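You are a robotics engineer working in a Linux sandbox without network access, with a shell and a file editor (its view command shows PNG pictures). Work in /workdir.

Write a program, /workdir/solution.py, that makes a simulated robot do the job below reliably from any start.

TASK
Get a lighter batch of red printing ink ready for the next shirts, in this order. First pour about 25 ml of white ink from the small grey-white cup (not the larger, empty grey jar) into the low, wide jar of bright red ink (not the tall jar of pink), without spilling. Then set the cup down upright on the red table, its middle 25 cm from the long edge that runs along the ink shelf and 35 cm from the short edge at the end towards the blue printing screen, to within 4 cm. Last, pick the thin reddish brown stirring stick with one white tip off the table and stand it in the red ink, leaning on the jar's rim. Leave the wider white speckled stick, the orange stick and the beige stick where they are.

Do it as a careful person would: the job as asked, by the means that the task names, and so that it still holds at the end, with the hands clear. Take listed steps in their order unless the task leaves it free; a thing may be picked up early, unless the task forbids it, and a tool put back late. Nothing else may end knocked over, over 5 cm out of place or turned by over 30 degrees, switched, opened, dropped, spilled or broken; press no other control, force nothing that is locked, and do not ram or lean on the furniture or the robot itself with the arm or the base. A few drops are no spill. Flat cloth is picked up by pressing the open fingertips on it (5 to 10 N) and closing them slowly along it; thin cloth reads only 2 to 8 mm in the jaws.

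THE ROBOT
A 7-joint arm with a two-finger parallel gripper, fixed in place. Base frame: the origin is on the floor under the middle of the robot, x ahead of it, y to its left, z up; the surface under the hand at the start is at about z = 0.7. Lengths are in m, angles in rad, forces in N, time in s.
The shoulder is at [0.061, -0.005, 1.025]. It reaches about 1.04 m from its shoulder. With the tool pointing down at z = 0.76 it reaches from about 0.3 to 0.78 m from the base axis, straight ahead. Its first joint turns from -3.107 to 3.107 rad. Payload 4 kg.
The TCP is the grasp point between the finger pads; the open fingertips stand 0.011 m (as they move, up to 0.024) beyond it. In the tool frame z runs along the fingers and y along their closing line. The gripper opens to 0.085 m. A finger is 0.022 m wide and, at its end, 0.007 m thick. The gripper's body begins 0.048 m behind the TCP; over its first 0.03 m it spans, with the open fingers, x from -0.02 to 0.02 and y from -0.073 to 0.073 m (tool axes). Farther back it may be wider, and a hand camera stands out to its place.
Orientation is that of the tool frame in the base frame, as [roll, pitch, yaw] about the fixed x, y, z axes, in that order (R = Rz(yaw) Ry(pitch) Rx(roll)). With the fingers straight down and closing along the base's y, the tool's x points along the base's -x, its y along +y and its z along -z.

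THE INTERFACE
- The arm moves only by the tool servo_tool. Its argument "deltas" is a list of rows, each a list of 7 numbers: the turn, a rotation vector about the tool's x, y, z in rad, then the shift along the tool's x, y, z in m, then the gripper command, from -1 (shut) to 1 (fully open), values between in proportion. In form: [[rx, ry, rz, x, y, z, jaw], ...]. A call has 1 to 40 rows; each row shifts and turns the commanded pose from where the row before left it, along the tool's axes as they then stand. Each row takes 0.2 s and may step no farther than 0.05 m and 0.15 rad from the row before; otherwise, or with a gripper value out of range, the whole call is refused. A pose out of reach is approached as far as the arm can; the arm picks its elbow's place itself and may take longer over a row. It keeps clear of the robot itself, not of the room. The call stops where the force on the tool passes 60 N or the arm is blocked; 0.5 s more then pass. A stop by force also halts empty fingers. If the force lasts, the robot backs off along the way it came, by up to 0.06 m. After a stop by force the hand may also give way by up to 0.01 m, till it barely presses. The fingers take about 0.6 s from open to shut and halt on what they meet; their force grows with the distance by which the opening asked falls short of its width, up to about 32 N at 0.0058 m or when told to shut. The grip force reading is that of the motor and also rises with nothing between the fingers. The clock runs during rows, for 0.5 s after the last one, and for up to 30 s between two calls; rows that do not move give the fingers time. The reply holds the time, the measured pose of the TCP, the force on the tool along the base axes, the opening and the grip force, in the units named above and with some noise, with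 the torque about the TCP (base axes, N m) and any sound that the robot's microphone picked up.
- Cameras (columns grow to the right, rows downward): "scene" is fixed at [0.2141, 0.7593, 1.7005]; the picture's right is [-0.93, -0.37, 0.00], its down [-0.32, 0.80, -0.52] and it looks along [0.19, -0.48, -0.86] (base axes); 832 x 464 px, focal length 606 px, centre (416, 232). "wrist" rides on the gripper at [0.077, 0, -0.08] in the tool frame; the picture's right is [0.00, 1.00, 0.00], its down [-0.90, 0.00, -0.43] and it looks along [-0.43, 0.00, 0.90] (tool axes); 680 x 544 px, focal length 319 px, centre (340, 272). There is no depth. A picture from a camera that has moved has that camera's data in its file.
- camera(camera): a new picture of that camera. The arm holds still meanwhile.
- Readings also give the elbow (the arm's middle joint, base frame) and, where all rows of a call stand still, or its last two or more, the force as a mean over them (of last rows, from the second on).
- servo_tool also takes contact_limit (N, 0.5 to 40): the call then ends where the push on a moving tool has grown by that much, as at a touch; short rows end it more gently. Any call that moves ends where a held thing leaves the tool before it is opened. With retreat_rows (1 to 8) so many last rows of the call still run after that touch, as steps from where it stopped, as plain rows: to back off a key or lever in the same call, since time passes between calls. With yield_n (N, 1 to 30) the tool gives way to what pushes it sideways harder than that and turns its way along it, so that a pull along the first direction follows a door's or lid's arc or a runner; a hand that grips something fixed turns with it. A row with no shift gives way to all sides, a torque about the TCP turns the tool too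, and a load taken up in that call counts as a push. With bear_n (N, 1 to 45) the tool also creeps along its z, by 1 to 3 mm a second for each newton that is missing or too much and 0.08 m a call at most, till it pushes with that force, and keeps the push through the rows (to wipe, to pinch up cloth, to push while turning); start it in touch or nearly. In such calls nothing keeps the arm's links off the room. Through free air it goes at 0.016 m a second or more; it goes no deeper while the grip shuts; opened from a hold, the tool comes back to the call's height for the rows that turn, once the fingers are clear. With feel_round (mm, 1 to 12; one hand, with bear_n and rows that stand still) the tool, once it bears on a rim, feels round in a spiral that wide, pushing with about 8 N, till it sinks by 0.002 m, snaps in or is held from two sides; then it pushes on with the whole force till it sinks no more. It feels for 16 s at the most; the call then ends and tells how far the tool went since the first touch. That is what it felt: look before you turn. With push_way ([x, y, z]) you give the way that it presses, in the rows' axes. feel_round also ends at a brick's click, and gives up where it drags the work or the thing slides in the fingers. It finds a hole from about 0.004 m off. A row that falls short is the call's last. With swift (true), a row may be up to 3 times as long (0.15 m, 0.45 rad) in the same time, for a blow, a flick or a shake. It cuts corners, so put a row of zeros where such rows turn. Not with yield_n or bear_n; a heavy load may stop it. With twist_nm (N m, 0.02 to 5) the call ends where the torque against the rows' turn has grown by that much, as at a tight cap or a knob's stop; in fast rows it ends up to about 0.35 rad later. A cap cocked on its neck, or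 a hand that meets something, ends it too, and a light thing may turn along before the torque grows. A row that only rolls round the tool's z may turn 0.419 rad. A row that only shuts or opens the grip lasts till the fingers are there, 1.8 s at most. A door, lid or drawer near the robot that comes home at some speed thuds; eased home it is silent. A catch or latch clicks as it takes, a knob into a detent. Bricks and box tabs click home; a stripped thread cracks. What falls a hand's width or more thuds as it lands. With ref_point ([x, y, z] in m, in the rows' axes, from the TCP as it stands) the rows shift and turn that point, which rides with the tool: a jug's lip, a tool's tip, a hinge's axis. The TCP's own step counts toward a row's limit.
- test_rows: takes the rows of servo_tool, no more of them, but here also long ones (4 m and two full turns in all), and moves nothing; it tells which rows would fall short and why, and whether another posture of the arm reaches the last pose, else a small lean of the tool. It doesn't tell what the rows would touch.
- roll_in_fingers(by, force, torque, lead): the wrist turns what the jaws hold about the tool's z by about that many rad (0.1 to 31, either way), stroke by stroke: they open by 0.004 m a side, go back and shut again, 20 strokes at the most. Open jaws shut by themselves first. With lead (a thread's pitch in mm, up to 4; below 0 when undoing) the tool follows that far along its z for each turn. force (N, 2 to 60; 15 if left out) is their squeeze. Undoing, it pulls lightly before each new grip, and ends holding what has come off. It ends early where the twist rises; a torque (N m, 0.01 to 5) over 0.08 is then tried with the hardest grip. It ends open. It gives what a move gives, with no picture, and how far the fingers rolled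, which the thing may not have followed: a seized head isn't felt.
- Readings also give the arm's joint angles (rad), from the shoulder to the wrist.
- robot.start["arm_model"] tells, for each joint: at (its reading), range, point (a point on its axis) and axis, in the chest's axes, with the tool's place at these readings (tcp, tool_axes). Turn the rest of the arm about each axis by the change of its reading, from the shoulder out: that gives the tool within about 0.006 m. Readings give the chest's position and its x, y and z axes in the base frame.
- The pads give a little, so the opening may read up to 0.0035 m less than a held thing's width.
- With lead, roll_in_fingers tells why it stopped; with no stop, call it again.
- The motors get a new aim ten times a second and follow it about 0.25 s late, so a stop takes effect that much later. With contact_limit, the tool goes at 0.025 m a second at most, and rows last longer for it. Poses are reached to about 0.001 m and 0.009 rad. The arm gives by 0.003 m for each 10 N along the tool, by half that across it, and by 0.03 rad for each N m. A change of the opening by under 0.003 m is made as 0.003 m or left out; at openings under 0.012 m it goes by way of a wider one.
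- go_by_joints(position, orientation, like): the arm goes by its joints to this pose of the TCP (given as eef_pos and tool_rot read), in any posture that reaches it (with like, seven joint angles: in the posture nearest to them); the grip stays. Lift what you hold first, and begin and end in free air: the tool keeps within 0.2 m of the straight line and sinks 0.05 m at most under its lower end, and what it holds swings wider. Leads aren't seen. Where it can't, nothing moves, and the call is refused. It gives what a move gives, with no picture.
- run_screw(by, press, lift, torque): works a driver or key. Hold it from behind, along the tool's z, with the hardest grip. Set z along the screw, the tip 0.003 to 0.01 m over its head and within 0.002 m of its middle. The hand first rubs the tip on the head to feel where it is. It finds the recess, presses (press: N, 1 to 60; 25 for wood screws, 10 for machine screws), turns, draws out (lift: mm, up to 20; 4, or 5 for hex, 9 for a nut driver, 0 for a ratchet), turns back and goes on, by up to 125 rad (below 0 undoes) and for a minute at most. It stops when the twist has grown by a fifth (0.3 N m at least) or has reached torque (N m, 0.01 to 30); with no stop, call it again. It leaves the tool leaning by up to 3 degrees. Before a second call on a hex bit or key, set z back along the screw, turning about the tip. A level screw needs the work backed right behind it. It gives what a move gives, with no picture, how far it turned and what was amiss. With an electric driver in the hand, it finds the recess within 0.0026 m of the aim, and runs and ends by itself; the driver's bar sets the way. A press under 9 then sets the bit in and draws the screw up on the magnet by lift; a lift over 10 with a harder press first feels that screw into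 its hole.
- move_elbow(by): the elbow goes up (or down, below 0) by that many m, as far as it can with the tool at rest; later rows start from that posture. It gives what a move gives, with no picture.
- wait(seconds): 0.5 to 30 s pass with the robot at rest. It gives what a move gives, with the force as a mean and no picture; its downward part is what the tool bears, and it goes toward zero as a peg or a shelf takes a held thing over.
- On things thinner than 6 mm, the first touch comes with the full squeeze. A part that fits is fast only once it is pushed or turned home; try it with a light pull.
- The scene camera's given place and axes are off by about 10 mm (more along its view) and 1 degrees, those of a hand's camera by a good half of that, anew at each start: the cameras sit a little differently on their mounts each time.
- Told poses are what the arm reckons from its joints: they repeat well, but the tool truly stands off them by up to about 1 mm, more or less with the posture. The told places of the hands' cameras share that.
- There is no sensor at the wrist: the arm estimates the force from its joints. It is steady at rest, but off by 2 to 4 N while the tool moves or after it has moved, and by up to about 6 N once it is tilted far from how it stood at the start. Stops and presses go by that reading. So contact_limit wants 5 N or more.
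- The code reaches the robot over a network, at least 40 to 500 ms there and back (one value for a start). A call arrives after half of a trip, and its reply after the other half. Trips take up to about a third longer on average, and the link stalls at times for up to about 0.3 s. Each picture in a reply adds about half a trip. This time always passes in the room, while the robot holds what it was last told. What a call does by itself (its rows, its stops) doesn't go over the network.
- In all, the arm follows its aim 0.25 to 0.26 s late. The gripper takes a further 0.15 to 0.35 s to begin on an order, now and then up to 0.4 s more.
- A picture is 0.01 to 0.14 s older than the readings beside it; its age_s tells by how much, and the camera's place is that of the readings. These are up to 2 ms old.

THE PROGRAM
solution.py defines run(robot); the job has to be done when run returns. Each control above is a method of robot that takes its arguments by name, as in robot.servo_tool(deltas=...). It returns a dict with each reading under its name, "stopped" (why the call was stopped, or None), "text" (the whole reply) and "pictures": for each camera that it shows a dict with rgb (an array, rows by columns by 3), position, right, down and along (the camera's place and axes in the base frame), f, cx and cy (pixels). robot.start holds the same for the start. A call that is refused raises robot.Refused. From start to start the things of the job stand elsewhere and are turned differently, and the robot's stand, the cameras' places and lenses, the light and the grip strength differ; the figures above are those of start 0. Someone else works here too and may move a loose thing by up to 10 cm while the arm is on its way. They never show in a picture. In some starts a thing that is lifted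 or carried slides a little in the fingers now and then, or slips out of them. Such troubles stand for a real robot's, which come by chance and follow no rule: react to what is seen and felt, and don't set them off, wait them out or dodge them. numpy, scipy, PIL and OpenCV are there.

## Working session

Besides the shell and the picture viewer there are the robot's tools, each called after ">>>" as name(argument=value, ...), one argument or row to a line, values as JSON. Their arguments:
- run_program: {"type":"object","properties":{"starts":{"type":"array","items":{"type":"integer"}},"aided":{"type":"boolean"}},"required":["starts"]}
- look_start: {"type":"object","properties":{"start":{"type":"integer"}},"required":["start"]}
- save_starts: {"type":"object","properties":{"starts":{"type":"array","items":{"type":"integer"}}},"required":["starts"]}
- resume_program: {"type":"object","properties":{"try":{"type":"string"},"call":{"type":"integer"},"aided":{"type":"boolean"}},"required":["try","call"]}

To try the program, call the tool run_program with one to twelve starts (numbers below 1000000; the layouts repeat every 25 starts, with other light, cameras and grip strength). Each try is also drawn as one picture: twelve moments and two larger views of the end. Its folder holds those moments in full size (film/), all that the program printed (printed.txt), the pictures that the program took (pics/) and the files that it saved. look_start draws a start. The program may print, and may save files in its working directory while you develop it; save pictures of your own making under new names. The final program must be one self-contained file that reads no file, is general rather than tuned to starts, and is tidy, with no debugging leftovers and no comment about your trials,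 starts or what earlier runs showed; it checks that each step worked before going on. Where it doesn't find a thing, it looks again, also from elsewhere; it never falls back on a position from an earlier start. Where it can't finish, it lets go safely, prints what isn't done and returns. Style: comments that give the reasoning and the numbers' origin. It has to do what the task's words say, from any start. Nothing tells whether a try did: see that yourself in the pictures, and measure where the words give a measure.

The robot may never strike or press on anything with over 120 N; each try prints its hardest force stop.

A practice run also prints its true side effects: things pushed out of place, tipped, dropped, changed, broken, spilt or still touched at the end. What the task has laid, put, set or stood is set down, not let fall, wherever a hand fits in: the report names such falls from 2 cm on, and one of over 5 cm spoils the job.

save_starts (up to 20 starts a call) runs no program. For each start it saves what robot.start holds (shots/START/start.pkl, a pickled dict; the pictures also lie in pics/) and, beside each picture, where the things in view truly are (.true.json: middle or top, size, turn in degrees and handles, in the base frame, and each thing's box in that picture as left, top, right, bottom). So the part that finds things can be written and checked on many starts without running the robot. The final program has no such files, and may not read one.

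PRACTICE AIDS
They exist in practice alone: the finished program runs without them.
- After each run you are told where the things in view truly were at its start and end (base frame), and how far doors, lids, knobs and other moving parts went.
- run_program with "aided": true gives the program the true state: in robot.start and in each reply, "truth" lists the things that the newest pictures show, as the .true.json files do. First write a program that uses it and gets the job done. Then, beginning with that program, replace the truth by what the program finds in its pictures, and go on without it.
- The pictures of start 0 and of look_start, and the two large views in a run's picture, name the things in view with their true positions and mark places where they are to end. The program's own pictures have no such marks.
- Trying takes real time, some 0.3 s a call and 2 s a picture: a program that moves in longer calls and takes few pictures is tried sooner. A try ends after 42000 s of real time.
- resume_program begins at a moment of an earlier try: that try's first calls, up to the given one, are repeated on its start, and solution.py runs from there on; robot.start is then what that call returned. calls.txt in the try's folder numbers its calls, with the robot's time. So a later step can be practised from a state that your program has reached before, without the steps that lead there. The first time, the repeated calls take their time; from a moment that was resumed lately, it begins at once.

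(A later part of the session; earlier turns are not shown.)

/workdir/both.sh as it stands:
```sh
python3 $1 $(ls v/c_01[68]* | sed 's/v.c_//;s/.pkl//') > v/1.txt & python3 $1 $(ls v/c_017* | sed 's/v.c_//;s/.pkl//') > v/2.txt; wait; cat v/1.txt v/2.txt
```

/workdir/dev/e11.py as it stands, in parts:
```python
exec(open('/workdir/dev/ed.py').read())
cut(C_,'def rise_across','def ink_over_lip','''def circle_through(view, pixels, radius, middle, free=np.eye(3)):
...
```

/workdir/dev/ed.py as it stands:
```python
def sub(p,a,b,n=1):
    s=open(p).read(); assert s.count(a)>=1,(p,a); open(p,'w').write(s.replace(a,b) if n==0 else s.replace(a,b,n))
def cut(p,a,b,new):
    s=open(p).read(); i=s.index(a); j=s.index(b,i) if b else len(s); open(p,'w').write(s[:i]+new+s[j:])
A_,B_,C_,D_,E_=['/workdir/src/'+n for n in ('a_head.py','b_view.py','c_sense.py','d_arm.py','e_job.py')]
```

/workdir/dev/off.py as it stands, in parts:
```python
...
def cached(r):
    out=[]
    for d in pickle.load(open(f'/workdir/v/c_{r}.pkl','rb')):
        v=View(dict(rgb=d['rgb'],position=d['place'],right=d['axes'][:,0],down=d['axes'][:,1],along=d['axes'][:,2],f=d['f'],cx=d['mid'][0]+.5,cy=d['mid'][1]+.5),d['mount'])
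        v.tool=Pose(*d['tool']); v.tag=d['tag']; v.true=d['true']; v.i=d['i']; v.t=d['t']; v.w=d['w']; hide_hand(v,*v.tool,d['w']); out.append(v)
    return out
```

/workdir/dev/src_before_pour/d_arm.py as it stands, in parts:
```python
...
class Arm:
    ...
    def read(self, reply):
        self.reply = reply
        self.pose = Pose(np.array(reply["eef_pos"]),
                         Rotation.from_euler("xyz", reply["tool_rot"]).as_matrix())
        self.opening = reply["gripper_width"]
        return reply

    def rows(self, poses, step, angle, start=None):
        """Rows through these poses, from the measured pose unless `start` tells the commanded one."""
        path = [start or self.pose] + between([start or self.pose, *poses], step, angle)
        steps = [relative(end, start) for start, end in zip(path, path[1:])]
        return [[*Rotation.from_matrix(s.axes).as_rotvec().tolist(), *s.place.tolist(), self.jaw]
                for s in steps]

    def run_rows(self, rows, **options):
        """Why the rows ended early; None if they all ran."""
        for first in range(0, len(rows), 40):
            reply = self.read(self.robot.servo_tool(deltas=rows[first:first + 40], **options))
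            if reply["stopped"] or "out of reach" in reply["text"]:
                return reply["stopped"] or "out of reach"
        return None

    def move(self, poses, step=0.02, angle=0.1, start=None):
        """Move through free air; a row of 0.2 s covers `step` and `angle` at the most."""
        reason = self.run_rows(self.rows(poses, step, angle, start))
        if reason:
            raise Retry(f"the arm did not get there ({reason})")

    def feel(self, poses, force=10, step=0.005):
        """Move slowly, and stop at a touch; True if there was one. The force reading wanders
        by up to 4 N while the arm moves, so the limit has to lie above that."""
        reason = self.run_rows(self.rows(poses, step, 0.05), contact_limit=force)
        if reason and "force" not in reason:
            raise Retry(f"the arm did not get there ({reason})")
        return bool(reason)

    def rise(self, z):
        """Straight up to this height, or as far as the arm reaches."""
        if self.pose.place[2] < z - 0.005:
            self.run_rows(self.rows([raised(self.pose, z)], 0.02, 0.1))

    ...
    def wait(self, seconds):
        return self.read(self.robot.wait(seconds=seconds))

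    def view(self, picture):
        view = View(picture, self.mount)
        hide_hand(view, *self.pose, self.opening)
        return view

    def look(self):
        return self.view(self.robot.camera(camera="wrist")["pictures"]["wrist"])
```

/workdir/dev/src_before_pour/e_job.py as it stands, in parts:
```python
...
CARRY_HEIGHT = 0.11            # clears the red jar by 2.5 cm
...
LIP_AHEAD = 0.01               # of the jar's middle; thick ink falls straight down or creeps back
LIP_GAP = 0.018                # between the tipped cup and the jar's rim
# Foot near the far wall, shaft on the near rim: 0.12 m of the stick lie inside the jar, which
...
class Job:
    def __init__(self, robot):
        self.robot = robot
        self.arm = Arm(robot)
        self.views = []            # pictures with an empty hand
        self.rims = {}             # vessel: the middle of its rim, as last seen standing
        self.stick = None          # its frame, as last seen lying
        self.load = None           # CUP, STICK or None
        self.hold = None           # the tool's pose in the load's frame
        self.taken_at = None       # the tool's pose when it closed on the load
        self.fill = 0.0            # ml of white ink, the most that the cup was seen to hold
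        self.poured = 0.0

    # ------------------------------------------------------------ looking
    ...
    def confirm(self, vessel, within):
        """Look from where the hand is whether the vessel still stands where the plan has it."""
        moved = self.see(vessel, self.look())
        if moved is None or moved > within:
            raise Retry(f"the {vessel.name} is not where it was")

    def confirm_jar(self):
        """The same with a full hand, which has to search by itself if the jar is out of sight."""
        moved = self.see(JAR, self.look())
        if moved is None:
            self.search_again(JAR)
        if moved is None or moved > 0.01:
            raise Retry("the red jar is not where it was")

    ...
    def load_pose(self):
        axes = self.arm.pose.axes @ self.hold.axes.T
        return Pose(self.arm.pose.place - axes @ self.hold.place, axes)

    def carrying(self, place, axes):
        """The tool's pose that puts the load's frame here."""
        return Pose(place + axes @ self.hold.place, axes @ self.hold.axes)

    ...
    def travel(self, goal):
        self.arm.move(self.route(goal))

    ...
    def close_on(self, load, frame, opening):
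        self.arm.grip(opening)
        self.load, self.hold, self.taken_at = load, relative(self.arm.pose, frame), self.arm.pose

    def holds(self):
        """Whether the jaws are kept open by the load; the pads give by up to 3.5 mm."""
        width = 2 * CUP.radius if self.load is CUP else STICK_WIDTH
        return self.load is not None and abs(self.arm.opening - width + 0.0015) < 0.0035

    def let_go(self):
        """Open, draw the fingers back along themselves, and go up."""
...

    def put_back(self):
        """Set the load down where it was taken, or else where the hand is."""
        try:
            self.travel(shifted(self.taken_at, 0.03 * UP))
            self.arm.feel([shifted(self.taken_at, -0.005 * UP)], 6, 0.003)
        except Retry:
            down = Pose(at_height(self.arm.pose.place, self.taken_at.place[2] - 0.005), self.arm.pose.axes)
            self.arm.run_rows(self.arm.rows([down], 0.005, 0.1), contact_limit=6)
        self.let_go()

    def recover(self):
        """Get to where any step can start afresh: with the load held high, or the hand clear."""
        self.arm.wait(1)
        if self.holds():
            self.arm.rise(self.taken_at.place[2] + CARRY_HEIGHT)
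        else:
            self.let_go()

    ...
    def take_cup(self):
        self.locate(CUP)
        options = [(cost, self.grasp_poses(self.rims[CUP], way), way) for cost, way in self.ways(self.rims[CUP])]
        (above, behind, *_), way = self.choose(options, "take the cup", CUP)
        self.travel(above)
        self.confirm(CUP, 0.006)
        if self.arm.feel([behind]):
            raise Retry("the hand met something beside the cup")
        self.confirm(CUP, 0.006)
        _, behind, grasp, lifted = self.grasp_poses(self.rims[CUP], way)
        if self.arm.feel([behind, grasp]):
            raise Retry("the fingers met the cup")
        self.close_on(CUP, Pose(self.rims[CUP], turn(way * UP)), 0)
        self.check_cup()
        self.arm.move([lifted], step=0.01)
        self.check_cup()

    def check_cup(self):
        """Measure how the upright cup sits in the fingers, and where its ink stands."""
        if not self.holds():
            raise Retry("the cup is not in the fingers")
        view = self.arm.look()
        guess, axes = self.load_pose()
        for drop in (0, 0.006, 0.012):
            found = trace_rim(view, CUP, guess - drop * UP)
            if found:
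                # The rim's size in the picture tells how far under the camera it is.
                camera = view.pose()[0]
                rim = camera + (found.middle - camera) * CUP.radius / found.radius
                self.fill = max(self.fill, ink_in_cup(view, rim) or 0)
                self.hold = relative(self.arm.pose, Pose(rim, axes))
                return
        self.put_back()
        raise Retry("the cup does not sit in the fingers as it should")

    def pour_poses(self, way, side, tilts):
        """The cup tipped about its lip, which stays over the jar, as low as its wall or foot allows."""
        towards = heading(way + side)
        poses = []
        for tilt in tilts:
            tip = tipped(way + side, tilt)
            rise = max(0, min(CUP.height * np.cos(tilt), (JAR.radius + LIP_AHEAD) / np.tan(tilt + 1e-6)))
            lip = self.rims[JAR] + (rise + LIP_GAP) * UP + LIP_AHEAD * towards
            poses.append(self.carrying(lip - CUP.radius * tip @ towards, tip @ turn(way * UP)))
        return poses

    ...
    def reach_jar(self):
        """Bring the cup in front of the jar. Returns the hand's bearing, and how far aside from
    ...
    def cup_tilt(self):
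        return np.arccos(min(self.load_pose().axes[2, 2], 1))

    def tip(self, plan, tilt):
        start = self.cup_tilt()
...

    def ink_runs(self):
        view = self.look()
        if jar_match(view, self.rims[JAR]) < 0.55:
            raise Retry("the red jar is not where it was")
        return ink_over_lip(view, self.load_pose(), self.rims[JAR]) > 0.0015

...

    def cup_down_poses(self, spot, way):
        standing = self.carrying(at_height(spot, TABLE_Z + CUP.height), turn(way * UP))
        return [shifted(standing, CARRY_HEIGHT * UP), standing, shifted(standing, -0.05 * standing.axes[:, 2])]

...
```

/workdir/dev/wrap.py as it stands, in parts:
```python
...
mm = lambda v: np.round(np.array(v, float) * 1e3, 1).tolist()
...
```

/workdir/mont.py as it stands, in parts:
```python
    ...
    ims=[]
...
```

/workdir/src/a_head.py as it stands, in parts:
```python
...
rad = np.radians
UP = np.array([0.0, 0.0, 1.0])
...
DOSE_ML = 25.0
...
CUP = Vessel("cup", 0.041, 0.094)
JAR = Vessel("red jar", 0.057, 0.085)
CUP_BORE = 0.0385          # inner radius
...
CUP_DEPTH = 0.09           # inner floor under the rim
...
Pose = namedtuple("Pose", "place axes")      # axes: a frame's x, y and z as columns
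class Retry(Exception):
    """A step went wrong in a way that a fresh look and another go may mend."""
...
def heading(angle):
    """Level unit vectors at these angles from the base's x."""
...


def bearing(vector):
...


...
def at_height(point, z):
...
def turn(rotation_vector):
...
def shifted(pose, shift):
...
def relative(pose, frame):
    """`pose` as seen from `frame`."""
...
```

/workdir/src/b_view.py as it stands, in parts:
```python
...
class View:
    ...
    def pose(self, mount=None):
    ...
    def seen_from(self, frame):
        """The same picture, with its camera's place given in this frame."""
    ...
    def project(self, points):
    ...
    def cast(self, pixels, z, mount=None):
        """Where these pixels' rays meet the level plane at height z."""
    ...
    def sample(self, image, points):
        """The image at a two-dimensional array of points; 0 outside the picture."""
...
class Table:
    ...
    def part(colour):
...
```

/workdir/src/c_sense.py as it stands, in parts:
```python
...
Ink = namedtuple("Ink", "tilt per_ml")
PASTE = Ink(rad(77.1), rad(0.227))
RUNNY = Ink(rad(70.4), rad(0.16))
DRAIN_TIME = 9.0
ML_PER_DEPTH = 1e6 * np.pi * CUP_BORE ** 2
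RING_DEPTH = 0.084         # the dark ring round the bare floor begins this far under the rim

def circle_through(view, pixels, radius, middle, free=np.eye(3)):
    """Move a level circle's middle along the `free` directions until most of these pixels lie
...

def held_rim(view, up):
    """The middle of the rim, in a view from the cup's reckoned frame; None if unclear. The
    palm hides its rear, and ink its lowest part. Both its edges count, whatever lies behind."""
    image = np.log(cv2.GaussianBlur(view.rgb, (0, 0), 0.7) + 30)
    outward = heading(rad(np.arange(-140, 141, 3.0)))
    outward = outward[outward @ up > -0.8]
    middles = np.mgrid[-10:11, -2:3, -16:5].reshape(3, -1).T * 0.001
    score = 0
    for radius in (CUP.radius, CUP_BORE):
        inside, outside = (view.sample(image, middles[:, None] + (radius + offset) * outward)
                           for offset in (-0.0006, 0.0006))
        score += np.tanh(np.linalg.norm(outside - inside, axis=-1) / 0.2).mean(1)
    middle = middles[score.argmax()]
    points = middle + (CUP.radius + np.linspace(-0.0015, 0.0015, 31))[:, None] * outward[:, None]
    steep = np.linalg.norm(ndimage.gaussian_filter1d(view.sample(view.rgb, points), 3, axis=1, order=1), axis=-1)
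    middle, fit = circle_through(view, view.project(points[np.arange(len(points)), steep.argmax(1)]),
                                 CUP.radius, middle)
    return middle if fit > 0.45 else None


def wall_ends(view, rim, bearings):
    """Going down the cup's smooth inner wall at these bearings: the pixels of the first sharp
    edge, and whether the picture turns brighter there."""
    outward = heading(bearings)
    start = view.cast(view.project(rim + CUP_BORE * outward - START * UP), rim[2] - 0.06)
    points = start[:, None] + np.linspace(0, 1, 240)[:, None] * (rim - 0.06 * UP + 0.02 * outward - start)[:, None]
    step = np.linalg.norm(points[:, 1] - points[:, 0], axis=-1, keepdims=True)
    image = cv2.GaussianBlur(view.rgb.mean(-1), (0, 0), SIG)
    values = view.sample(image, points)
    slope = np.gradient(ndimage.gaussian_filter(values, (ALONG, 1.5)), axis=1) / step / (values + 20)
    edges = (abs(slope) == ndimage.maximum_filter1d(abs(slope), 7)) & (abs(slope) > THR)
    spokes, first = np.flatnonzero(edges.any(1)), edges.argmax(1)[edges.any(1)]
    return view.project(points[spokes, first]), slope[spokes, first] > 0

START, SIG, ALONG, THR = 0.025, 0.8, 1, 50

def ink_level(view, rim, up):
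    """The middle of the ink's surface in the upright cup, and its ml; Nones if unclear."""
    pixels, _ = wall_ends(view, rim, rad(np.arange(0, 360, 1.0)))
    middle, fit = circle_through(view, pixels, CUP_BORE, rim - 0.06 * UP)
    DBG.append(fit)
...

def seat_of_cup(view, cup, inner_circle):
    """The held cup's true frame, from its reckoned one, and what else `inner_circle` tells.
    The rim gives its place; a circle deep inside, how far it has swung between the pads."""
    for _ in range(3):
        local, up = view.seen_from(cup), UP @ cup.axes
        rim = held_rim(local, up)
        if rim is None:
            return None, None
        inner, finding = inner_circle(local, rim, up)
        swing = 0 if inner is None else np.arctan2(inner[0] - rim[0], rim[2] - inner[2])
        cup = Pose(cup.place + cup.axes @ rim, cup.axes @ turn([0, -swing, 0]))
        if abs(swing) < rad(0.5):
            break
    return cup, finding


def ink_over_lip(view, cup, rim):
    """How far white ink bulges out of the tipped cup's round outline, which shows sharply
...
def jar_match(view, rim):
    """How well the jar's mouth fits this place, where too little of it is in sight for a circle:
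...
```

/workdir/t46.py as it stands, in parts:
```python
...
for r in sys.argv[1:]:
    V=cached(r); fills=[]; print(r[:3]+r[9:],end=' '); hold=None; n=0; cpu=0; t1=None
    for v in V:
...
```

View /workdir/v/a.png

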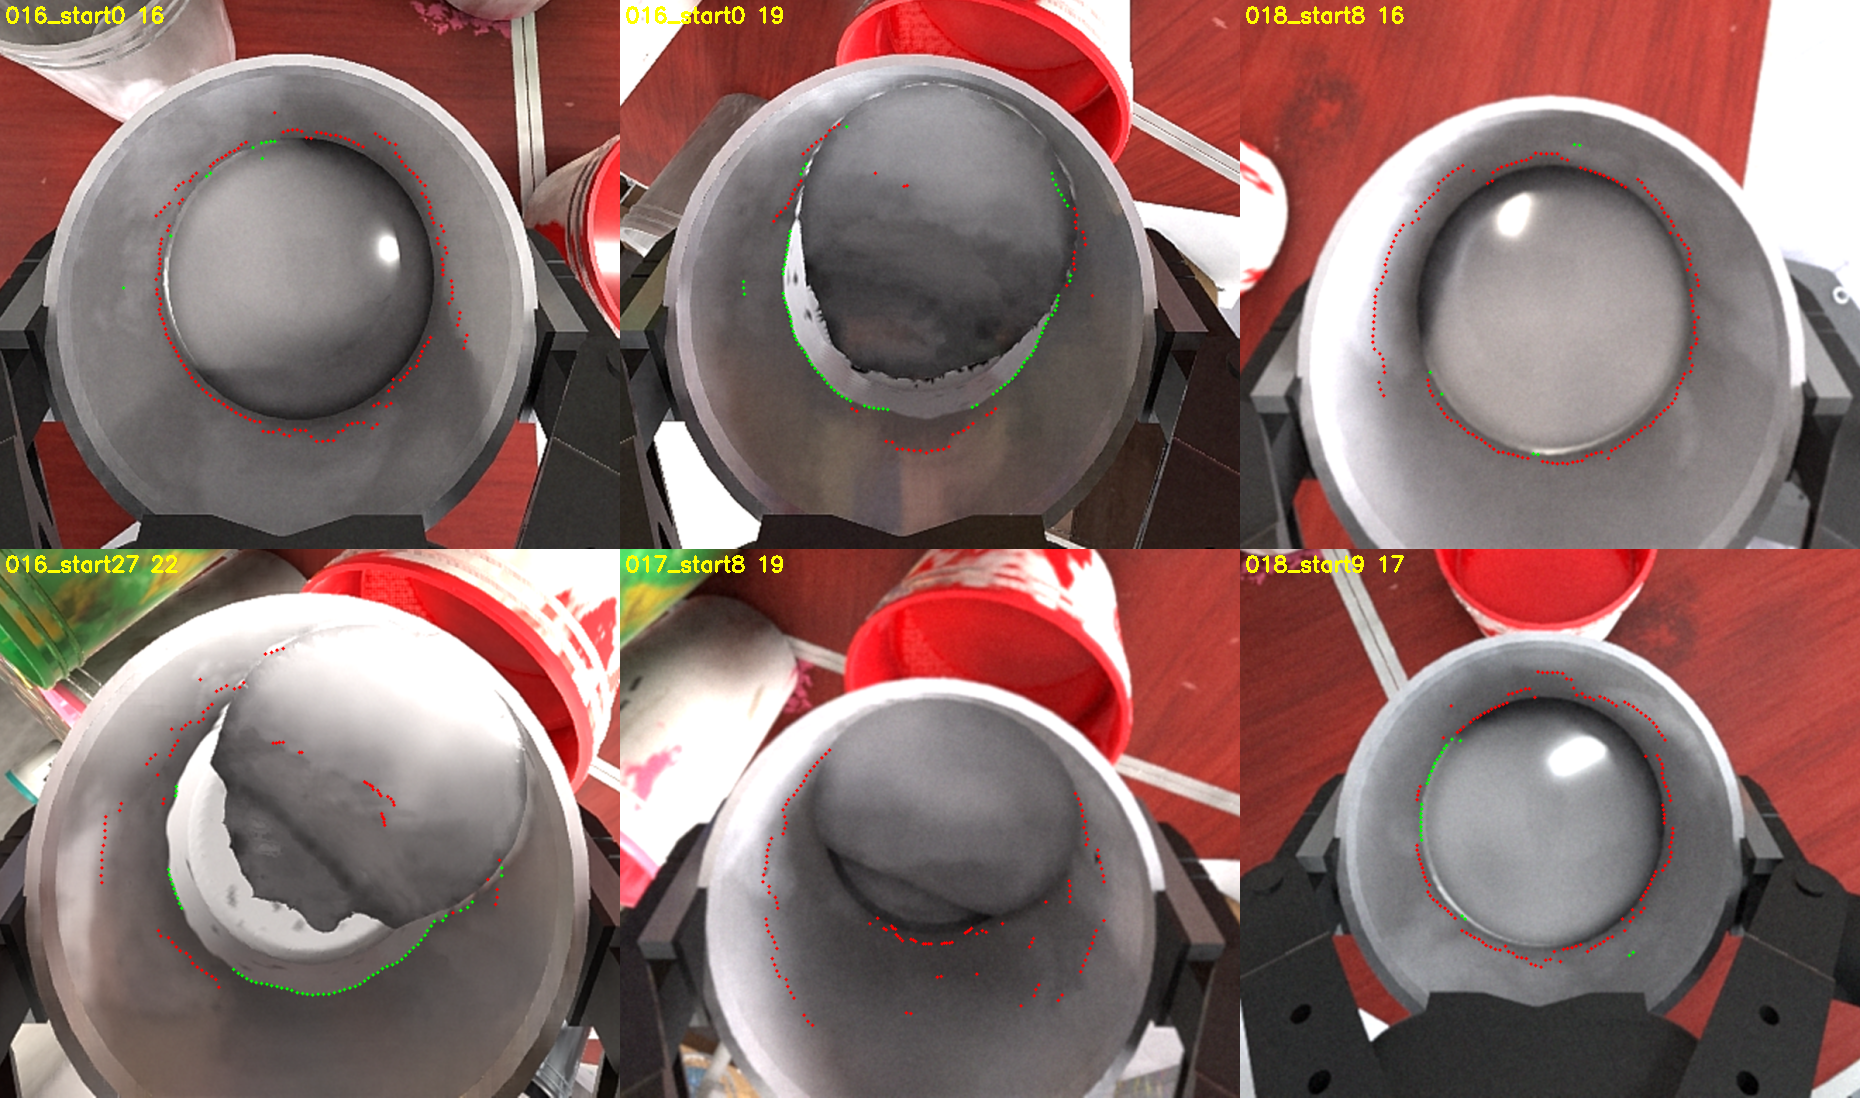

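```bash
cd /workdir && python3 - <<'E'
exec(open('/workdir/dev/ed.py').read())
sub(C_,"    edges = (abs(slope) ==","    slope -= ndimage.median_filter(slope, (1, MED))\n    edges = (abs(slope) ==")
sub(C_,"START, SIG, ALONG, THR = 0.025, 0.8, 1, 50","START, SIG, ALONG, THR, MED = 0.025, 0.8, 1.5, 60, 41")
E
sed -i 's/fills=\[\]; print/fills=[]; fill=135; print/' t46.py; bash both.sh t46.py; python3 t48.py
```

```text
0160 [138.5 0.8 0.0/0][138.8 0.9 0.0/0][138.7 0.8 0.5/1] 69:-0.6(0.8,0.5) 69:-0.3(0.9,0.7) 71:-0.5(1.0,0.8) 72:-0.4(1.0,0.8) 73:-0.4(1.0,0.8) 74:-0.4(0.9,0.7)[None 0.4 0.4/0]
0161 [141.5 0.9 0.0/0][141.3 0.9 0.1/0][140.7 0.8 0.4/0] 69:-0.3(1.0,0.9) 70:-0.2(1.0,0.9) 71:-0.3(0.9,0.8) 72:-0.3(1.0,0.9) 73:-0.3(0.9,0.9) 74:-0.3(1.0,0.9)[None 0.4 0.4/0]
01626 [145.2 0.9 0.0/0][145.1 0.9 0.4/0][145.1 0.8 0.5/0] 67:-0.3(0.0,1.0) 71:-0.2(0.0,1.0) 71:-0.3(0.0,1.0) 71:-0.3(0.0,1.0) 71:-0.3(0.0,1.0) 71:-0.3(0.0,1.0)[112.2 0.8 0.7/0]
01627 [127.6 0.8 0.1/0][127.7 0.8 0.2/0][127.1 0.8 0.2/0] 71:-0.3(1.0,0.9) 72:-0.2(0.9,0.8) 73:-0.3(0.9,0.8) 74:-1.0(0.9,0.3) 75:-0.5(0.9,0.8)NORIM [None 0.4 1.5/0]
0181 [141.1 0.9 0.0/0][141.3 0.9 0.6/0][141.3 0.9 0.7/0][141.1 0.9 0.7/0][140.8 0.7 0.8/0] 40:-0.8(0.0,0.4) 72:+0.0(0.1,0.5) 72:+0.1(0.1,0.5) 72:+0.0(0.1,0.5) 72:+0.1(0.1,0.4)[96.6 0.7 8.5/8][96.3 0.7 8.5/8]
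0183 [132.6 0.9 0.1/0][132.3 0.9 0.1/0][130.5 0.9 0.8/1] 40:+0.1(1.0,0.9) 81:+0.1(1.0,0.9) 81:+0.1(1.0,0.9) 81:+0.1(1.0,0.9) 81:+0.1(1.0,0.9) 81:+0.1(1.0,0.9)[None 0.5 1.1/1][None 0.3 1.1/1]
0185 [137.2 0.8 0.1/0][140.8 0.7 0.1/0][142.1 0.8 0.2/0] 40:-0.2(1.0,0.9) 78:-0.2(1.0,0.8) 78:-0.2(1.0,0.8) 78:-0.2(1.0,0.8) 78:-0.2(1.0,0.9) 78:-0.2(1.0,0.8)[None 0.4 0.5/0][None 0.5 0.5/0]
0186 [110.8 0.9 0.1/0][111.4 0.9 0.1/0][110.9 0.8 0.9/1] 39:-0.4(1.0,0.6) 78:-0.3(1.0,0.9) 78:-0.3(1.0,0.9) 78:-0.3(1.0,0.9) 78:-0.3(1.0,0.9)[None 0.4 0.3/1][None 0.3 0.3/1]
0188 [132.2 0.7 0.1/0][135.9 0.7 0.5/0][136.6 0.7 0.2/0] 38:-0.5(1.0,1.0) 76:+0.0(1.0,1.0) 76:+0.0(1.0,1.0) 76:+0.0(1.0,1.0) 76:-0.0(1.0,0.9)[None 0.3 2.8/2][None 0.3 2.8/2]
0189 [142.6 0.9 0.1/0][143.1 0.9 0.1/0][143.9 0.8 0.1/0] 40:-0.5(0.9,0.9) 73:+0.2(1.0,0.9) 73:+0.3(1.0,1.0) 73:+0.3(1.0,0.9) 73:+0.3(1.0,0.9)[None 0.3 0.5/0][None 0.2 0.5/0]
0172 [148.5 0.7 0.2/0][147.8 0.8 0.5/0][147.5 0.8 0.5/0] 56:-0.1(1.0,0.9)[None 0.4 0.4/0]
0173 [132.3 0.9 0.1/0][131.8 0.9 0.6/0][130.3 0.8 0.3/0] 58:-0.1(1.0,0.8) 60:-0.1(1.0,0.8) 62:-0.1(1.0,0.8) 64:-0.1(1.0,0.8) 66:-0.1(1.0,0.9) 68:-0.1(1.0,0.8)[None 0.5 0.5/0]
0174 [133.0 0.9 0.1/0][132.7 0.9 0.1/0][132.8 0.7 0.4/0] 57:+0.0(1.0,1.0)[None 0.3 0.0/1]
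0175 [136.4 0.8 0.2/0][140.4 0.7 0.1/0][140.6 0.8 0.4/0] 56:-0.1(1.0,0.9) 58:-0.1(1.0,0.9) 60:+0.1(1.0,0.8) 62:-0.1(0.9,0.9) 64:-0.2(1.0,0.9) 66:-0.2(1.0,0.9)[None 0.4 0.4/0]
0176 [110.7 0.9 0.0/0][111.1 0.9 0.1/0][110.7 0.8 0.3/0] 54:-0.4(0.0,1.0) 57:-1.3(0.0,1.0) 58:+0.1(0.0,1.0) 60:-0.6(0.0,1.0) 62:-0.5(0.0,1.0) 64:-0.6(0.0,1.0)[88.8 0.7 6.6/6]
0177 [150.1 0.8 0.1/0][149.9 0.8 0.2/0][150.2 0.8 0.3/0] 56:-0.1(1.0,1.0)[None 0.3 0.5/0]
0178 [130.1 0.7 0.0/0][134.4 0.7 0.1/0][135.9 0.9 1.3/1] 49:-0.9(0.0,0.9) 51:-1.0(0.0,0.8) 53:-1.0(0.2,0.7) 55:-1.2(0.1,0.8) 57:-1.1(0.0,0.8) 59:-1.2(0.0,0.9)[119.1 0.8 9.3/9]
0179 [143.1 0.9 0.1/0][143.1 0.9 0.1/0][142.4 0.8 0.2/0] 56:-0.3(1.0,0.9) 58:-0.3(1.0,0.9) 60:-0.2(1.0,0.9) 62:-0.3(1.0,0.9) 64:-0.3(1.0,0.9) 66:-0.3(1.0,0.8)[None 0.3 0.2/2]
```

```bash
cd /workdir && cat > dev/e12.py <<'E'
exec(open('/workdir/dev/ed.py').read())
cut(C_,'def held_rim','def seat_of_cup','''def held_rim(view, up):
    """The middle of the rim, in a view from the cup's reckoned frame; None if unclear. The palm
    hides its rear, and ink its lowest part. It has two edges, and smooth wall inside of them."""
    image = np.log(cv2.GaussianBlur(view.rgb, (0, 0), 0.7) + 30)
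    outward = heading(rad(np.arange(-140, 141, 3.0)))
    outward = outward[outward @ up > -0.8]
    middles = np.mgrid[-10:11, -2:3, -16:5].reshape(3, -1).T * 0.001
    score = 0
    for radius, weight in ((CUP.radius, 1), (CUP_BORE, 1), (CUP_BORE - 0.002, -1)):
        inside, outside = (view.sample(image, middles[:, None] + (radius + offset) * outward)
                           for offset in (-0.0006, 0.0006))
        score += weight * np.tanh(np.linalg.norm(outside - inside, axis=-1) / 0.2).mean(1)
    middle = middles[score.argmax()]
    points = middle + (CUP.radius + np.linspace(-0.0015, 0.0015, 31))[:, None] * outward[:, None]
    slope = ndimage.gaussian_filter1d(view.sample(view.rgb, points), 3, axis=1, order=1)
    edge = points[np.arange(len(points)), np.linalg.norm(slope, axis=-1).argmax(1)]
    middle, fit = circle_through(view, view.project(edge), CUP.radius, middle)
    return middle if fit > 0.45 else None


def wall_ends(view, rim, bearings):
    """Going down the cup's inner wall at these bearings: the pixels of the first sharp edge, and
    whether the picture turns brighter there. Shading changes slowly, so a median takes it out."""
    outward, deep = heading(bearings), rim - 0.06 * UP
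    start = view.cast(view.project(rim + CUP_BORE * outward - 0.025 * UP), deep[2])
    steps = (deep + 0.02 * outward - start) / 240
    points = start[:, None] + np.arange(240)[:, None] * steps[:, None]
    image = view.sample(cv2.GaussianBlur(view.rgb.mean(-1), (0, 0), 0.8), points)
    slope = np.gradient(ndimage.gaussian_filter(image, 1.5), axis=1) / (image + 20)
    slope = (slope - ndimage.median_filter(slope, (1, 41))) / np.linalg.norm(steps, axis=1)[:, None]
    edges = (abs(slope) == ndimage.maximum_filter1d(abs(slope), 7)) & (abs(slope) > 60)     # 6 % a mm
    first = np.arange(len(edges)), edges.argmax(1)
    return view.project(points[first]), slope[first][edges.any(1)] > 0


def ink_level(view, rim, up):
    """The middle of the ink's surface in the upright cup, and its ml; Nones if unclear."""
    pixels, _ = wall_ends(view, rim, rad(np.arange(0, 360, 1.0)))
    middle, fit = circle_through(view, pixels, CUP_BORE, rim - 0.06 * UP)
    return (middle, ML_PER_DEPTH * (CUP_DEPTH - rim[2] + middle[2])) if fit > 0.6 else (None, None)


def ink_mark(view, rim, up, fill):
    """The middle of a circle on the tipped cup's upper wall, and the kind of ink. A paste leaves
    a bright film up to its old level; runny ink bares a dark ring round the floor."""
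    pixels, brighter = wall_ends(view, rim, bearing(up) + rad(np.arange(-45, 46, 1.0)))
    ink = PASTE if 2 * brighter.sum() > len(brighter) else RUNNY
    depth = CUP_DEPTH - fill / ML_PER_DEPTH if ink is PASTE else RING_DEPTH
    middle, fit = circle_through(view, pixels, CUP_BORE, rim - depth * UP, np.eye(3)[:1])
    return (middle, ink) if fit > 0.3 else (None, None)


''')
sub(C_,'RING_DEPTH = 0.084 ','RING_DEPTH = 0.086 ')
sub(C_,'RUNNY = Ink(rad(70.4)','RUNNY = Ink(rad(70.0)')
E
python3 dev/e12.py
cat > t46.py <<'E'
exec(open('dev/off.py').read())
exec(os.environ.get('SET',''))
for r in sys.argv[1:]:
    V=cached(r); fills=[]; fill=135; print(r[:3]+r[9:],end=' '); hold=None; n=0; cpu=0; t1=None
    for v in V:
        t=v.true; t0=time.process_time()
        if hold is None:
            way=bearing(v.tool.axes[:,1])+np.pi/2
            hold=relative(v.tool,Pose(v.tool.place+0.021*UP,turn(way*UP)))
        ax=v.tool.axes@hold.axes.T; cup=Pose(v.tool.place-ax@hold.place,ax); tilt=np.degrees(np.arccos(min(1,ax[2,2])))
        if 'check_cup' in v.tag:
            c,ml=seat_of_cup(v,cup,ink_level)
            if c is None: print('NORIM',end=' '); continue
            if '_run_code' not in v.tag:
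                hold=relative(v.tool,c)
                if ml: fills.append(ml); fill=np.median(fills)
            print(f'[{ml and round(ml,1)}]',end='')
        else:
            t1=t1 or v.t; n+=1
            c,k=seat_of_cup(v,cup,lambda *a: ink_mark(*a,fill))
            if c is None: print('NORIM',end=' '); continue
            e=np.degrees(np.arccos(c.axes[2,2])); ref=tilt if abs(tilt-t['tilt'])<0.55 else t['tilt']
            if abs(e-tilt)>1: hold=relative(v.tool,c)
            print(f' {"P" if k is PASTE else "R" if k else "?"}{e-ref:+.1f}'+('*' if v.t>t1+9 else ''),end='')
        cpu=max(cpu,time.process_time()-t0)
    print(' cpu',round(cpu,2))
E
bash both.sh t46.py
```

```text
0160 [138.5][138.7][138.9] P+0.8 P-0.3 P-0.3 P+0.9 P-0.4 P-0.3 P-0.3* P-0.2* P-0.1* P-0.1* P-2.2* P-3.7* R+0.3*[None] cpu 0.15
0161 [141.6][141.3][162.5] P+0.5 P+0.3 P+0.3 P+0.7 P+0.3 P+0.2 P+0.2 P+0.5* P+0.5* ?+0.9* ?+0.9* P+1.0* P-4.4*[None] cpu 0.17
01626 [145.3][145.2][145.3] R-0.0 R+0.1 R+0.1 R+0.1 R+0.0 R+0.0 R+0.0*[99.7] cpu 0.3
01627 [127.6][148.3][147.7]NORIM NORIM  P+1.0NORIM  P+0.6 ?-0.8 P+0.0NORIM NORIM  P-1.3* P-1.3* P-1.3* P-1.3* P-1.3* P-1.3* ?-1.1*[None] cpu 0.14
0181 [141.2][141.4][141.2][141.3][140.6] R-0.5 R+0.4 R+0.0 R-0.0 R-0.0 R+0.0* R-0.0*[96.3][96.5] cpu 0.21
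0183 [156.6][143.2][130.6] P-0.6 P-0.5 P-0.5 P-0.5 P-0.5 P-0.5 P-0.5* P-0.5*[None][None] cpu 0.21
0185 [139.4][141.1][154.0] P-0.1 ?+0.0 ?+0.0 ?+0.0 ?+0.0 ?+0.0 ?+0.0 ?+0.0* ?+0.0*[None][None] cpu 0.32
0186 [110.9][111.6][110.7] P-0.4 P-0.3 P-0.3 P-0.3 P-0.3 P-0.3* P-0.3*[None][None] cpu 0.14
0188 [None][135.8][136.6] P-0.5 P+1.9NORIM NORIM NORIM  P+2.4*[None][None] cpu 0.17
0189 [142.7][142.9][143.8] P-0.5 P+0.7 ?+0.7 P+0.8 ?+0.7 P+1.0*[None][None] cpu 0.14
0172 [148.4][147.9][147.3]NORIM [None] cpu 0.14
0173 [156.3][155.8][154.3] P-1.2 P-1.9 P-1.8 P-2.0 P-2.1 P-1.7 P-2.0 P-2.0 P-1.9 P-1.9* P-2.0* P-1.9*[None] cpu 0.22
0174 [132.7][132.9][132.4] P+0.0[None] cpu 0.1
0175 [136.5][140.5][139.9] P+0.9 ?+0.7 ?+0.0 P+0.9 P+0.6 P+0.4 ?+0.0 ?+0.0 P+0.6 ?+0.0 P+0.5* ?+0.6* P+0.4* P-0.1*[None] cpu 0.13
0176 [110.8][111.2][110.6] R+0.2 R-0.7 R+0.1 R-0.0 R+0.2 R+0.1 R-0.0 R-0.0 R-0.1*[88.4] cpu 0.12
0177 [150.5][149.9][159.1] P-0.3[None] cpu 0.11
0178 [131.2][133.7][135.8] R-0.3 R-0.0 R-0.0 R-0.6 R-0.6 R-0.6 R-0.1* R-0.2* R-0.6*[None] cpu 0.21
0179 [155.0][143.0][142.1] P+0.8 P-0.3 ?+0.0 P-0.3 ?+0.0 P+0.8 P+0.1* P-0.4* ?+0.6* P+0.1* P+0.1* P-0.0* P-2.6*[None] cpu 0.13
```

```bash
cd /workdir && python3 - <<'E'
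exec(open('/workdir/dev/ed.py').read())
sub(C_,"((CUP.radius, 1), (CUP_BORE, 1), (CUP_BORE - 0.002, -1))","((CUP.radius, 1), (CUP_BORE, 1))")
E
cat > t49.py <<'E'
exec(open('dev/off.py').read())
def coarse(view, up, var, off):
    image = np.log(cv2.GaussianBlur(view.rgb, (0, 0), 0.7) + 30)
    outward = heading(rad(np.arange(-140, 141, 3.0)))
    outward = outward[outward @ up > -0.8]
    middles = np.mgrid[-10:11, -2:3, -16:5].reshape(3, -1).T * 0.001 + off
    def d(radius, g=0.0006):
        a,b=(view.sample(image, middles[:, None] + (radius + o) * outward) for o in (-g, g)); return np.linalg.norm(b-a,axis=-1)
    o,i=d(CUP.radius),d(CUP_BORE); T=lambda x,k: np.tanh(x/k).mean(1)
    mid=d(CUP.radius-0.00125,0.0005)
    S={'base':T(o,.2)+T(i,.2),'k.4':T(o,.4)+T(i,.4),'o.4i.1':T(o,.4)+T(i,.1),'o.3i.1/2':T(o,.3)+T(i,.1)/2,'o.3':T(o,.3),'band':T(o,.2)+T(i,.2)-T(mid,.2),'band.5':T(o,.3)+T(i,.2)-.5*T(mid,.2),'prod':T(o,.2)*T(i,.2)}
    out={}
    for k,s in S.items():
        middle=middles[s.argmax()]
        points = middle + (CUP.radius + np.linspace(-0.0015, 0.0015, 31))[:, None] * outward[:, None]
        slope = ndimage.gaussian_filter1d(view.sample(view.rgb, points), 3, axis=1, order=1)
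        edge = points[np.arange(len(points)), np.linalg.norm(slope, axis=-1).argmax(1)]
        out[k]=circle_through(view, view.project(edge), CUP.radius, middle)
    return out
from collections import Counter
C=Counter(); rng=np.random.default_rng(0); F=[]
for r in sys.argv[1:]:
    V=cached(r); hold=None; fill=135
    for v in V:
        if hold is None:
            way=bearing(v.tool.axes[:,1])+np.pi/2; hold=relative(v.tool,Pose(v.tool.place+0.021*UP,turn(way*UP)))
        ax=v.tool.axes@hold.axes.T; cup=Pose(v.tool.place-ax@hold.place,ax)
        upr='check_cup' in v.tag
        c,k=seat_of_cup(v,cup,ink_level if upr else lambda *a: ink_mark(*a,fill))
        if upr and k: fill=k if '_run_code' not in v.tag else fill
        if c is not None and (upr or abs(np.degrees(np.arccos(c.axes[2,2]))-v.true['tilt'])<1.5): cup=c; hold=relative(v.tool,c)
        for rep in range(2):
            C['n']+=1
            for k,(m,fit) in coarse(v.seen_from(cup),UP@cup.axes,0,rng.uniform(-.0005,.0005,3)).items():
                bad=np.linalg.norm(m)>0.0015; C[k]+=bad
                if k=='base': F.append((bad,fit))
print(dict(C)); F=np.array(F); print('fit good pct',np.percentile(F[F[:,0]==0,1],[0,2,10,50]).round(2),'bad',F[F[:,0]==1,1].round(2))
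E
bash both.sh t49.py
```

```text
{'n': 280, 'base': np.int64(18), 'k.4': np.int64(18), 'o.4i.1': np.int64(8), 'o.3i.1/2': np.int64(9), 'o.3': np.int64(62), 'band': np.int64(50), 'band.5': np.int64(16), 'prod': np.int64(19)}
fit good pct [0.7  0.76 0.79 0.87] bad [0.95 0.9  0.87 0.88 0.9  0.53 0.57 0.48 0.62 0.59 0.63 0.64 0.34 0.33
 0.64 0.55 0.63 0.69]
{'n': 184, 'base': np.int64(1), 'k.4': np.int64(2), 'o.4i.1': np.int64(3), 'o.3i.1/2': np.int64(3), 'o.3': np.int64(52), 'band': np.int64(30), 'band.5': np.int64(6), 'prod': np.int64(1)}
fit good pct [0.61 0.63 0.77 0.87] bad [0.71]
```

```bash
cd /workdir && sed -i 's/middles = np.mgrid\[-10:11, -2:3, -16:5\].reshape(3, -1).T \* 0.001 + off/middles = np.mgrid[-16:17, -4:5, -32:9:2].reshape(3, -1).T * 0.0005 + off/; s/if k==.base.: F.append((bad,fit))/if k=="o.4i.1": F.append((bad,fit)); bad and print(r,v.i,np.round(m*1e3,1),round(fit,2))/' t49.py && sed -i "s/,'o.3':T(o,.3),'band':T(o,.2)+T(i,.2)-T(mid,.2)/,'o.3i.1':T(o,.3)+T(i,.1)/" t49.py && bash both.sh t49.py
```

```text
016_start0 20 [0.6 1.2 2.4] 0.92
016_start0 20 [0.6 1.2 2.5] 0.9
016_start0 26 [0.4 1.2 2.5] 0.86
016_start0 26 [0.4 1.2 2.5] 0.87
016_start27 21 [-0.7 -1.  -2. ] 0.88
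016_start27 21 [-0.7 -1.1 -2. ] 0.89
{'n': 280, 'base': np.int64(7), 'k.4': np.int64(7), 'o.4i.1': np.int64(6), 'o.3i.1/2': np.int64(6), 'o.3i.1': np.int64(6), 'band.5': np.int64(8), 'prod': np.int64(8)}
fit good pct [0.73 0.76 0.79 0.89] bad [0.92 0.9  0.86 0.87 0.88 0.89]
{'n': 184, 'base': np.int64(0), 'k.4': np.int64(0), 'o.4i.1': np.int64(0), 'o.3i.1/2': np.int64(4), 'o.3i.1': np.int64(0), 'band.5': np.int64(0), 'prod': np.int64(0)}
fit good pct [0.63 0.65 0.77 0.88] bad []
```

```bash
cd /workdir && cat > dev/e13.py <<'E'
exec(open('/workdir/dev/ed.py').read())
cut(C_,'def held_rim','    middle = middles[score.argmax()]','''def held_rim(view, up):
    """The middle of the rim, in a view from the cup's reckoned frame; None if unclear. The palm
    hides its rear, and ink its lowest part. It has a strong outer edge and a faint inner one."""
    image = np.log(cv2.GaussianBlur(view.rgb, (0, 0), 0.7) + 30)
    outward = heading(rad(np.arange(-140, 141, 3.0)))
    outward = outward[outward @ up > -0.8]
    middles = np.mgrid[-16:17, -4:5, -32:9:2].reshape(3, -1).T * 0.0005
    score = 0
    for radius, contrast in ((CUP.radius, 0.4), (CUP_BORE, 0.1)):
        inside, outside = (view.sample(image, middles[:, None] + (radius + offset) * outward)
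                           for offset in (-0.0006, 0.0006))
        score += np.tanh(np.linalg.norm(outside - inside, axis=-1) / contrast).mean(1)
''')
sub(C_,'return middle if fit > 0.45 else None','return middle if fit > 0.5 else None')

sub(E_,'''        self.taken_at = None       # the tool's pose when it closed on the load
        self.fill = 0.0            # ml of white ink, the most that the cup was seen to hold
        self.poured = 0.0
''','''        self.taken_from = None     # the load's frame when the fingers closed on it
        self.fills = []            # ml of white ink, each time it was measured before any tipping
        self.fill = None           # their median, from the first tipping on
        self.steeper = 0.0         # added to the pouring tilt after too little ran out
''')
sub(E_,"self.load, self.hold, self.taken_at = load, relative(self.arm.pose, frame), self.arm.pose","self.load, self.hold, self.taken_from = load, relative(self.arm.pose, frame), frame")
cut(E_,'    def put_back','    def recover','''    def put_back(self):
        """Set the load down where it was taken, or else where the hand is."""
        rest = shifted(self.carrying(*self.taken_from), -0.005 * UP)
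        try:
            self.travel(shifted(rest, 0.035 * UP))
            self.arm.feel([rest], 6, 0.003)
        except Retry:
            down = Pose(at_height(self.arm.pose.place, rest.place[2]), self.arm.pose.axes)
            self.arm.run_rows(self.arm.rows([down], 0.005, 0.1), contact_limit=6)
        self.let_go()

''')
sub(E_,"self.arm.rise(self.taken_at.place[2] + CARRY_HEIGHT)","self.arm.rise(self.carrying(*self.taken_from).place[2] + CARRY_HEIGHT)")
cut(E_,'    def check_cup','    def pour_poses','''    def check_cup(self):
        """Measure how the upright cup sits in the fingers; returns its ml of ink, None if unclear."""
        if not self.holds():
            raise Retry("the cup is not in the fingers")
        cup, ml = seat_of_cup(self.arm.look(), self.load_pose(), ink_level)
        if cup is None:
            self.put_back()
            raise Retry("the cup does not sit in the fingers as it should")
        self.hold = relative(self.arm.pose, cup)
        if ml:
            self.fills.append(ml)
        return ml

''')
sub(E_,'''        self.check_cup()
        self.confirm_jar()
        return plan
''','''        self.check_cup()
        # A slide takes up to 5 mm of the grip at once, and the pads need about 6 mm.
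        if -self.hold.place[2] < 0.014:
            self.put_back()
            raise Retry("the cup has slid too far down in the fingers to be tipped")
        self.confirm_jar()
        return plan
''')
cut(E_,'    def ink_runs','    def cup_down_poses','''    def watch_tipped_cup(self):
        """Check on the jar, and on how the cup sits: its weight may swing it back between the
        pads. Returns the kind of ink (None if unclear), and the picture."""
        view, reckoned = self.look(), self.load_pose()
        if not self.holds():
            raise Retry("the cup is not in the fingers")
        if jar_match(view, self.rims[JAR]) < 0.55:
            raise Retry("the red jar is not where it was")
        cup, ink = seat_of_cup(view, reckoned, lambda *seen: ink_mark(*seen, self.fill))
        if ink:
            # The marks on the wall are good to half a degree, so less than one is no swing.
            swung = cup.axes[:, 2] @ reckoned.axes[:, 2] < np.cos(rad(1))
            self.hold = relative(self.arm.pose, Pose(cup.place, cup.axes if swung else reckoned.axes))
        return ink, view

    def drain(self, plan, tilt):
        """Hold the cup at this tilt until it has given what it will. A paste sets when it rests,
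        so the cup goes nearly there in one sweep, and is trimmed while the ink is on the move."""
        self.tip(plan, tilt - rad(1.5))
        began, running = self.arm.reply["t"], False
        while self.arm.reply["t"] < began + DRAIN_TIME - 4:
            _, view = self.watch_tipped_cup()
            running = running or ink_over_lip(view, self.load_pose(), self.rims[JAR]) > 0.0015
            if self.cup_tilt() < tilt - rad(0.5):
                # Counted from a planned pose, the arm's own errors do not add up.
                before, after = self.pour_poses(*plan, (self.cup_tilt(), tilt))
                self.arm.move([after], step=0.03, angle=0.14, start=before)
            else:
                self.arm.wait(0.5)
        self.arm.wait(max(began + DRAIN_TIME - self.arm.reply["t"], 0.5))
        return running

    def pour(self):
        """The tilt alone decides how much stays in the cup, so a second go does not double the dose."""
        if self.load is not CUP:
            self.take_cup()
        plan = self.reach_jar()
        if not self.fills:
            raise Retry("the white ink's level cannot be made out")
        self.fill = self.fill or np.median(self.fills)
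        keep = self.fill - DOSE_ML
        try:
            self.tip(plan, rad(30))
            self.confirm(JAR, 0.008)
            self.tip(plan, LOOK_TILT)
            ink, _ = self.watch_tipped_cup()
            if not ink:
                raise Retry("the ink in the tipped cup cannot be made out")
            ran = self.drain(plan, ink.tilt + ink.per_ml * (110 - keep) + self.steeper)
        finally:
            self.tip(plan, 0)
        # Runny ink lies level again at once and can be measured; a paste clings to the wall.
        self.arm.wait(2)
        left = self.check_cup() if ink is RUNNY else None
        short = left - keep if left else 0 if ran else DOSE_ML / 2
        if short > 5:
            self.steeper += ink.per_ml * short
            raise Retry("too little ink has run out")

''')
sub(E_,'LIP_GAP = 0.018 ','LOOK_TILT = rad(55)            # bares the upper wall; 160 ml would just reach the lip\nLIP_GAP = 0.018 ')
E
python3 dev/e13.py && bash both.sh t46.py && grep -n "taken_at\|brim_tilt\|ink_in_cup\|poured" src/*.py
```

```text
0160 [138.5][138.9][138.9] P-0.7 P-0.3 P-0.5 P-0.4 P-0.4 P-0.4 P-0.3* P-0.5* P-0.4* P-0.3* P-2.9* P-4.1* R+0.2*[None] cpu 0.23
0161 [141.6][141.2][140.5] P-0.3 P-0.2 P-0.2 P-0.3 P-0.3 P-0.3 P-0.3 P-0.3* P-0.3* P-0.3* P-0.3* P-0.3* P-5.3*[None] cpu 0.33
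01626 [145.2][145.3][145.4] R-0.1 R+0.1 R-0.0 R+0.0 R+0.0 R+0.0 R+0.0*[112.2] cpu 0.32
01627 [127.6][127.7][127.0] P-0.3 P-0.2 P-0.2 P-0.4 P-0.3 P-0.3 P-0.3 P-0.3 P-0.4 P-0.5* P-0.5* P-0.5* P-0.5* P-0.5* P-0.5* ?+0.0*[None] cpu 0.2
0181 [141.0][141.5][141.2][141.3][140.7] R-0.4 R+0.5 R-0.0 R-0.0 R-0.0 R-0.0* R-0.0*[96.5][96.5] cpu 0.32
0183 [132.6][132.4][130.6] P+0.1 P+0.2 P+0.2 P+0.2 P+0.2 P+0.2 P+0.2* P+0.2*[None][None] cpu 0.32
0185 [139.6][140.8][142.2] P-0.2 P-0.2 P-0.2 P-0.2 P-0.2 P-0.2 P-0.2 P-0.2* P-0.2*[None][None] cpu 0.18
0186 [111.0][111.5][110.7] P-0.4 P-0.3 P-0.3 P-0.3 P-0.3 P-0.3* P-0.3*[None][None] cpu 0.26
0188 [132.2][135.5][136.4] P-0.5 P+0.0 P+0.0 P+0.0 P-0.0 P-0.0*[None][None] cpu 0.26
0189 [142.7][143.1][143.8] P-0.5 P+0.2 P+0.3 P+0.3 P+0.3 P+0.3*[None][None] cpu 0.26
0172 [148.2][147.8][147.4] P-0.1[None] cpu 0.24
0173 [132.3][131.9][130.3] P-0.1 P-0.1 P-0.1 P-0.1 P-0.1 P-0.1 P-0.1 P-0.0 P-0.1 P-0.1* P-0.1* P-0.1*[None] cpu 0.18
0174 [132.8][132.9][132.5] P+0.0[None] cpu 0.16
0175 [136.7][140.5][139.9] P-0.1 P+0.0 P+0.2 P-0.0 P-0.1 P-0.1 P-0.1 P-0.0 P+0.0 P+0.0 P-0.0* P-0.0* P+0.0* P-0.1*[None] cpu 0.17
0176 [110.9][111.2][110.7] R+0.2 R-0.7 R+0.1 R+0.0 R+0.1 R+0.1 R-0.0 R-0.0 R-0.1*[88.4] cpu 0.23
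0177 [149.9][150.0][150.1] P-0.2[None] cpu 0.17
0178 [130.6][133.7][136.0] R-0.4 R-0.0 R-0.0 R-0.6 R-0.6 R-0.6 R-0.6* R-0.1* R-0.5*[118.8] cpu 0.34
0179 [143.3][143.3][142.1] P-0.3 P-0.3 P-0.2 P-0.3 P-0.3 P-0.3 P-0.2* P-0.3* P+0.3* P-0.2* P-0.3* P-0.3* P-3.4*[None] cpu 0.21
```

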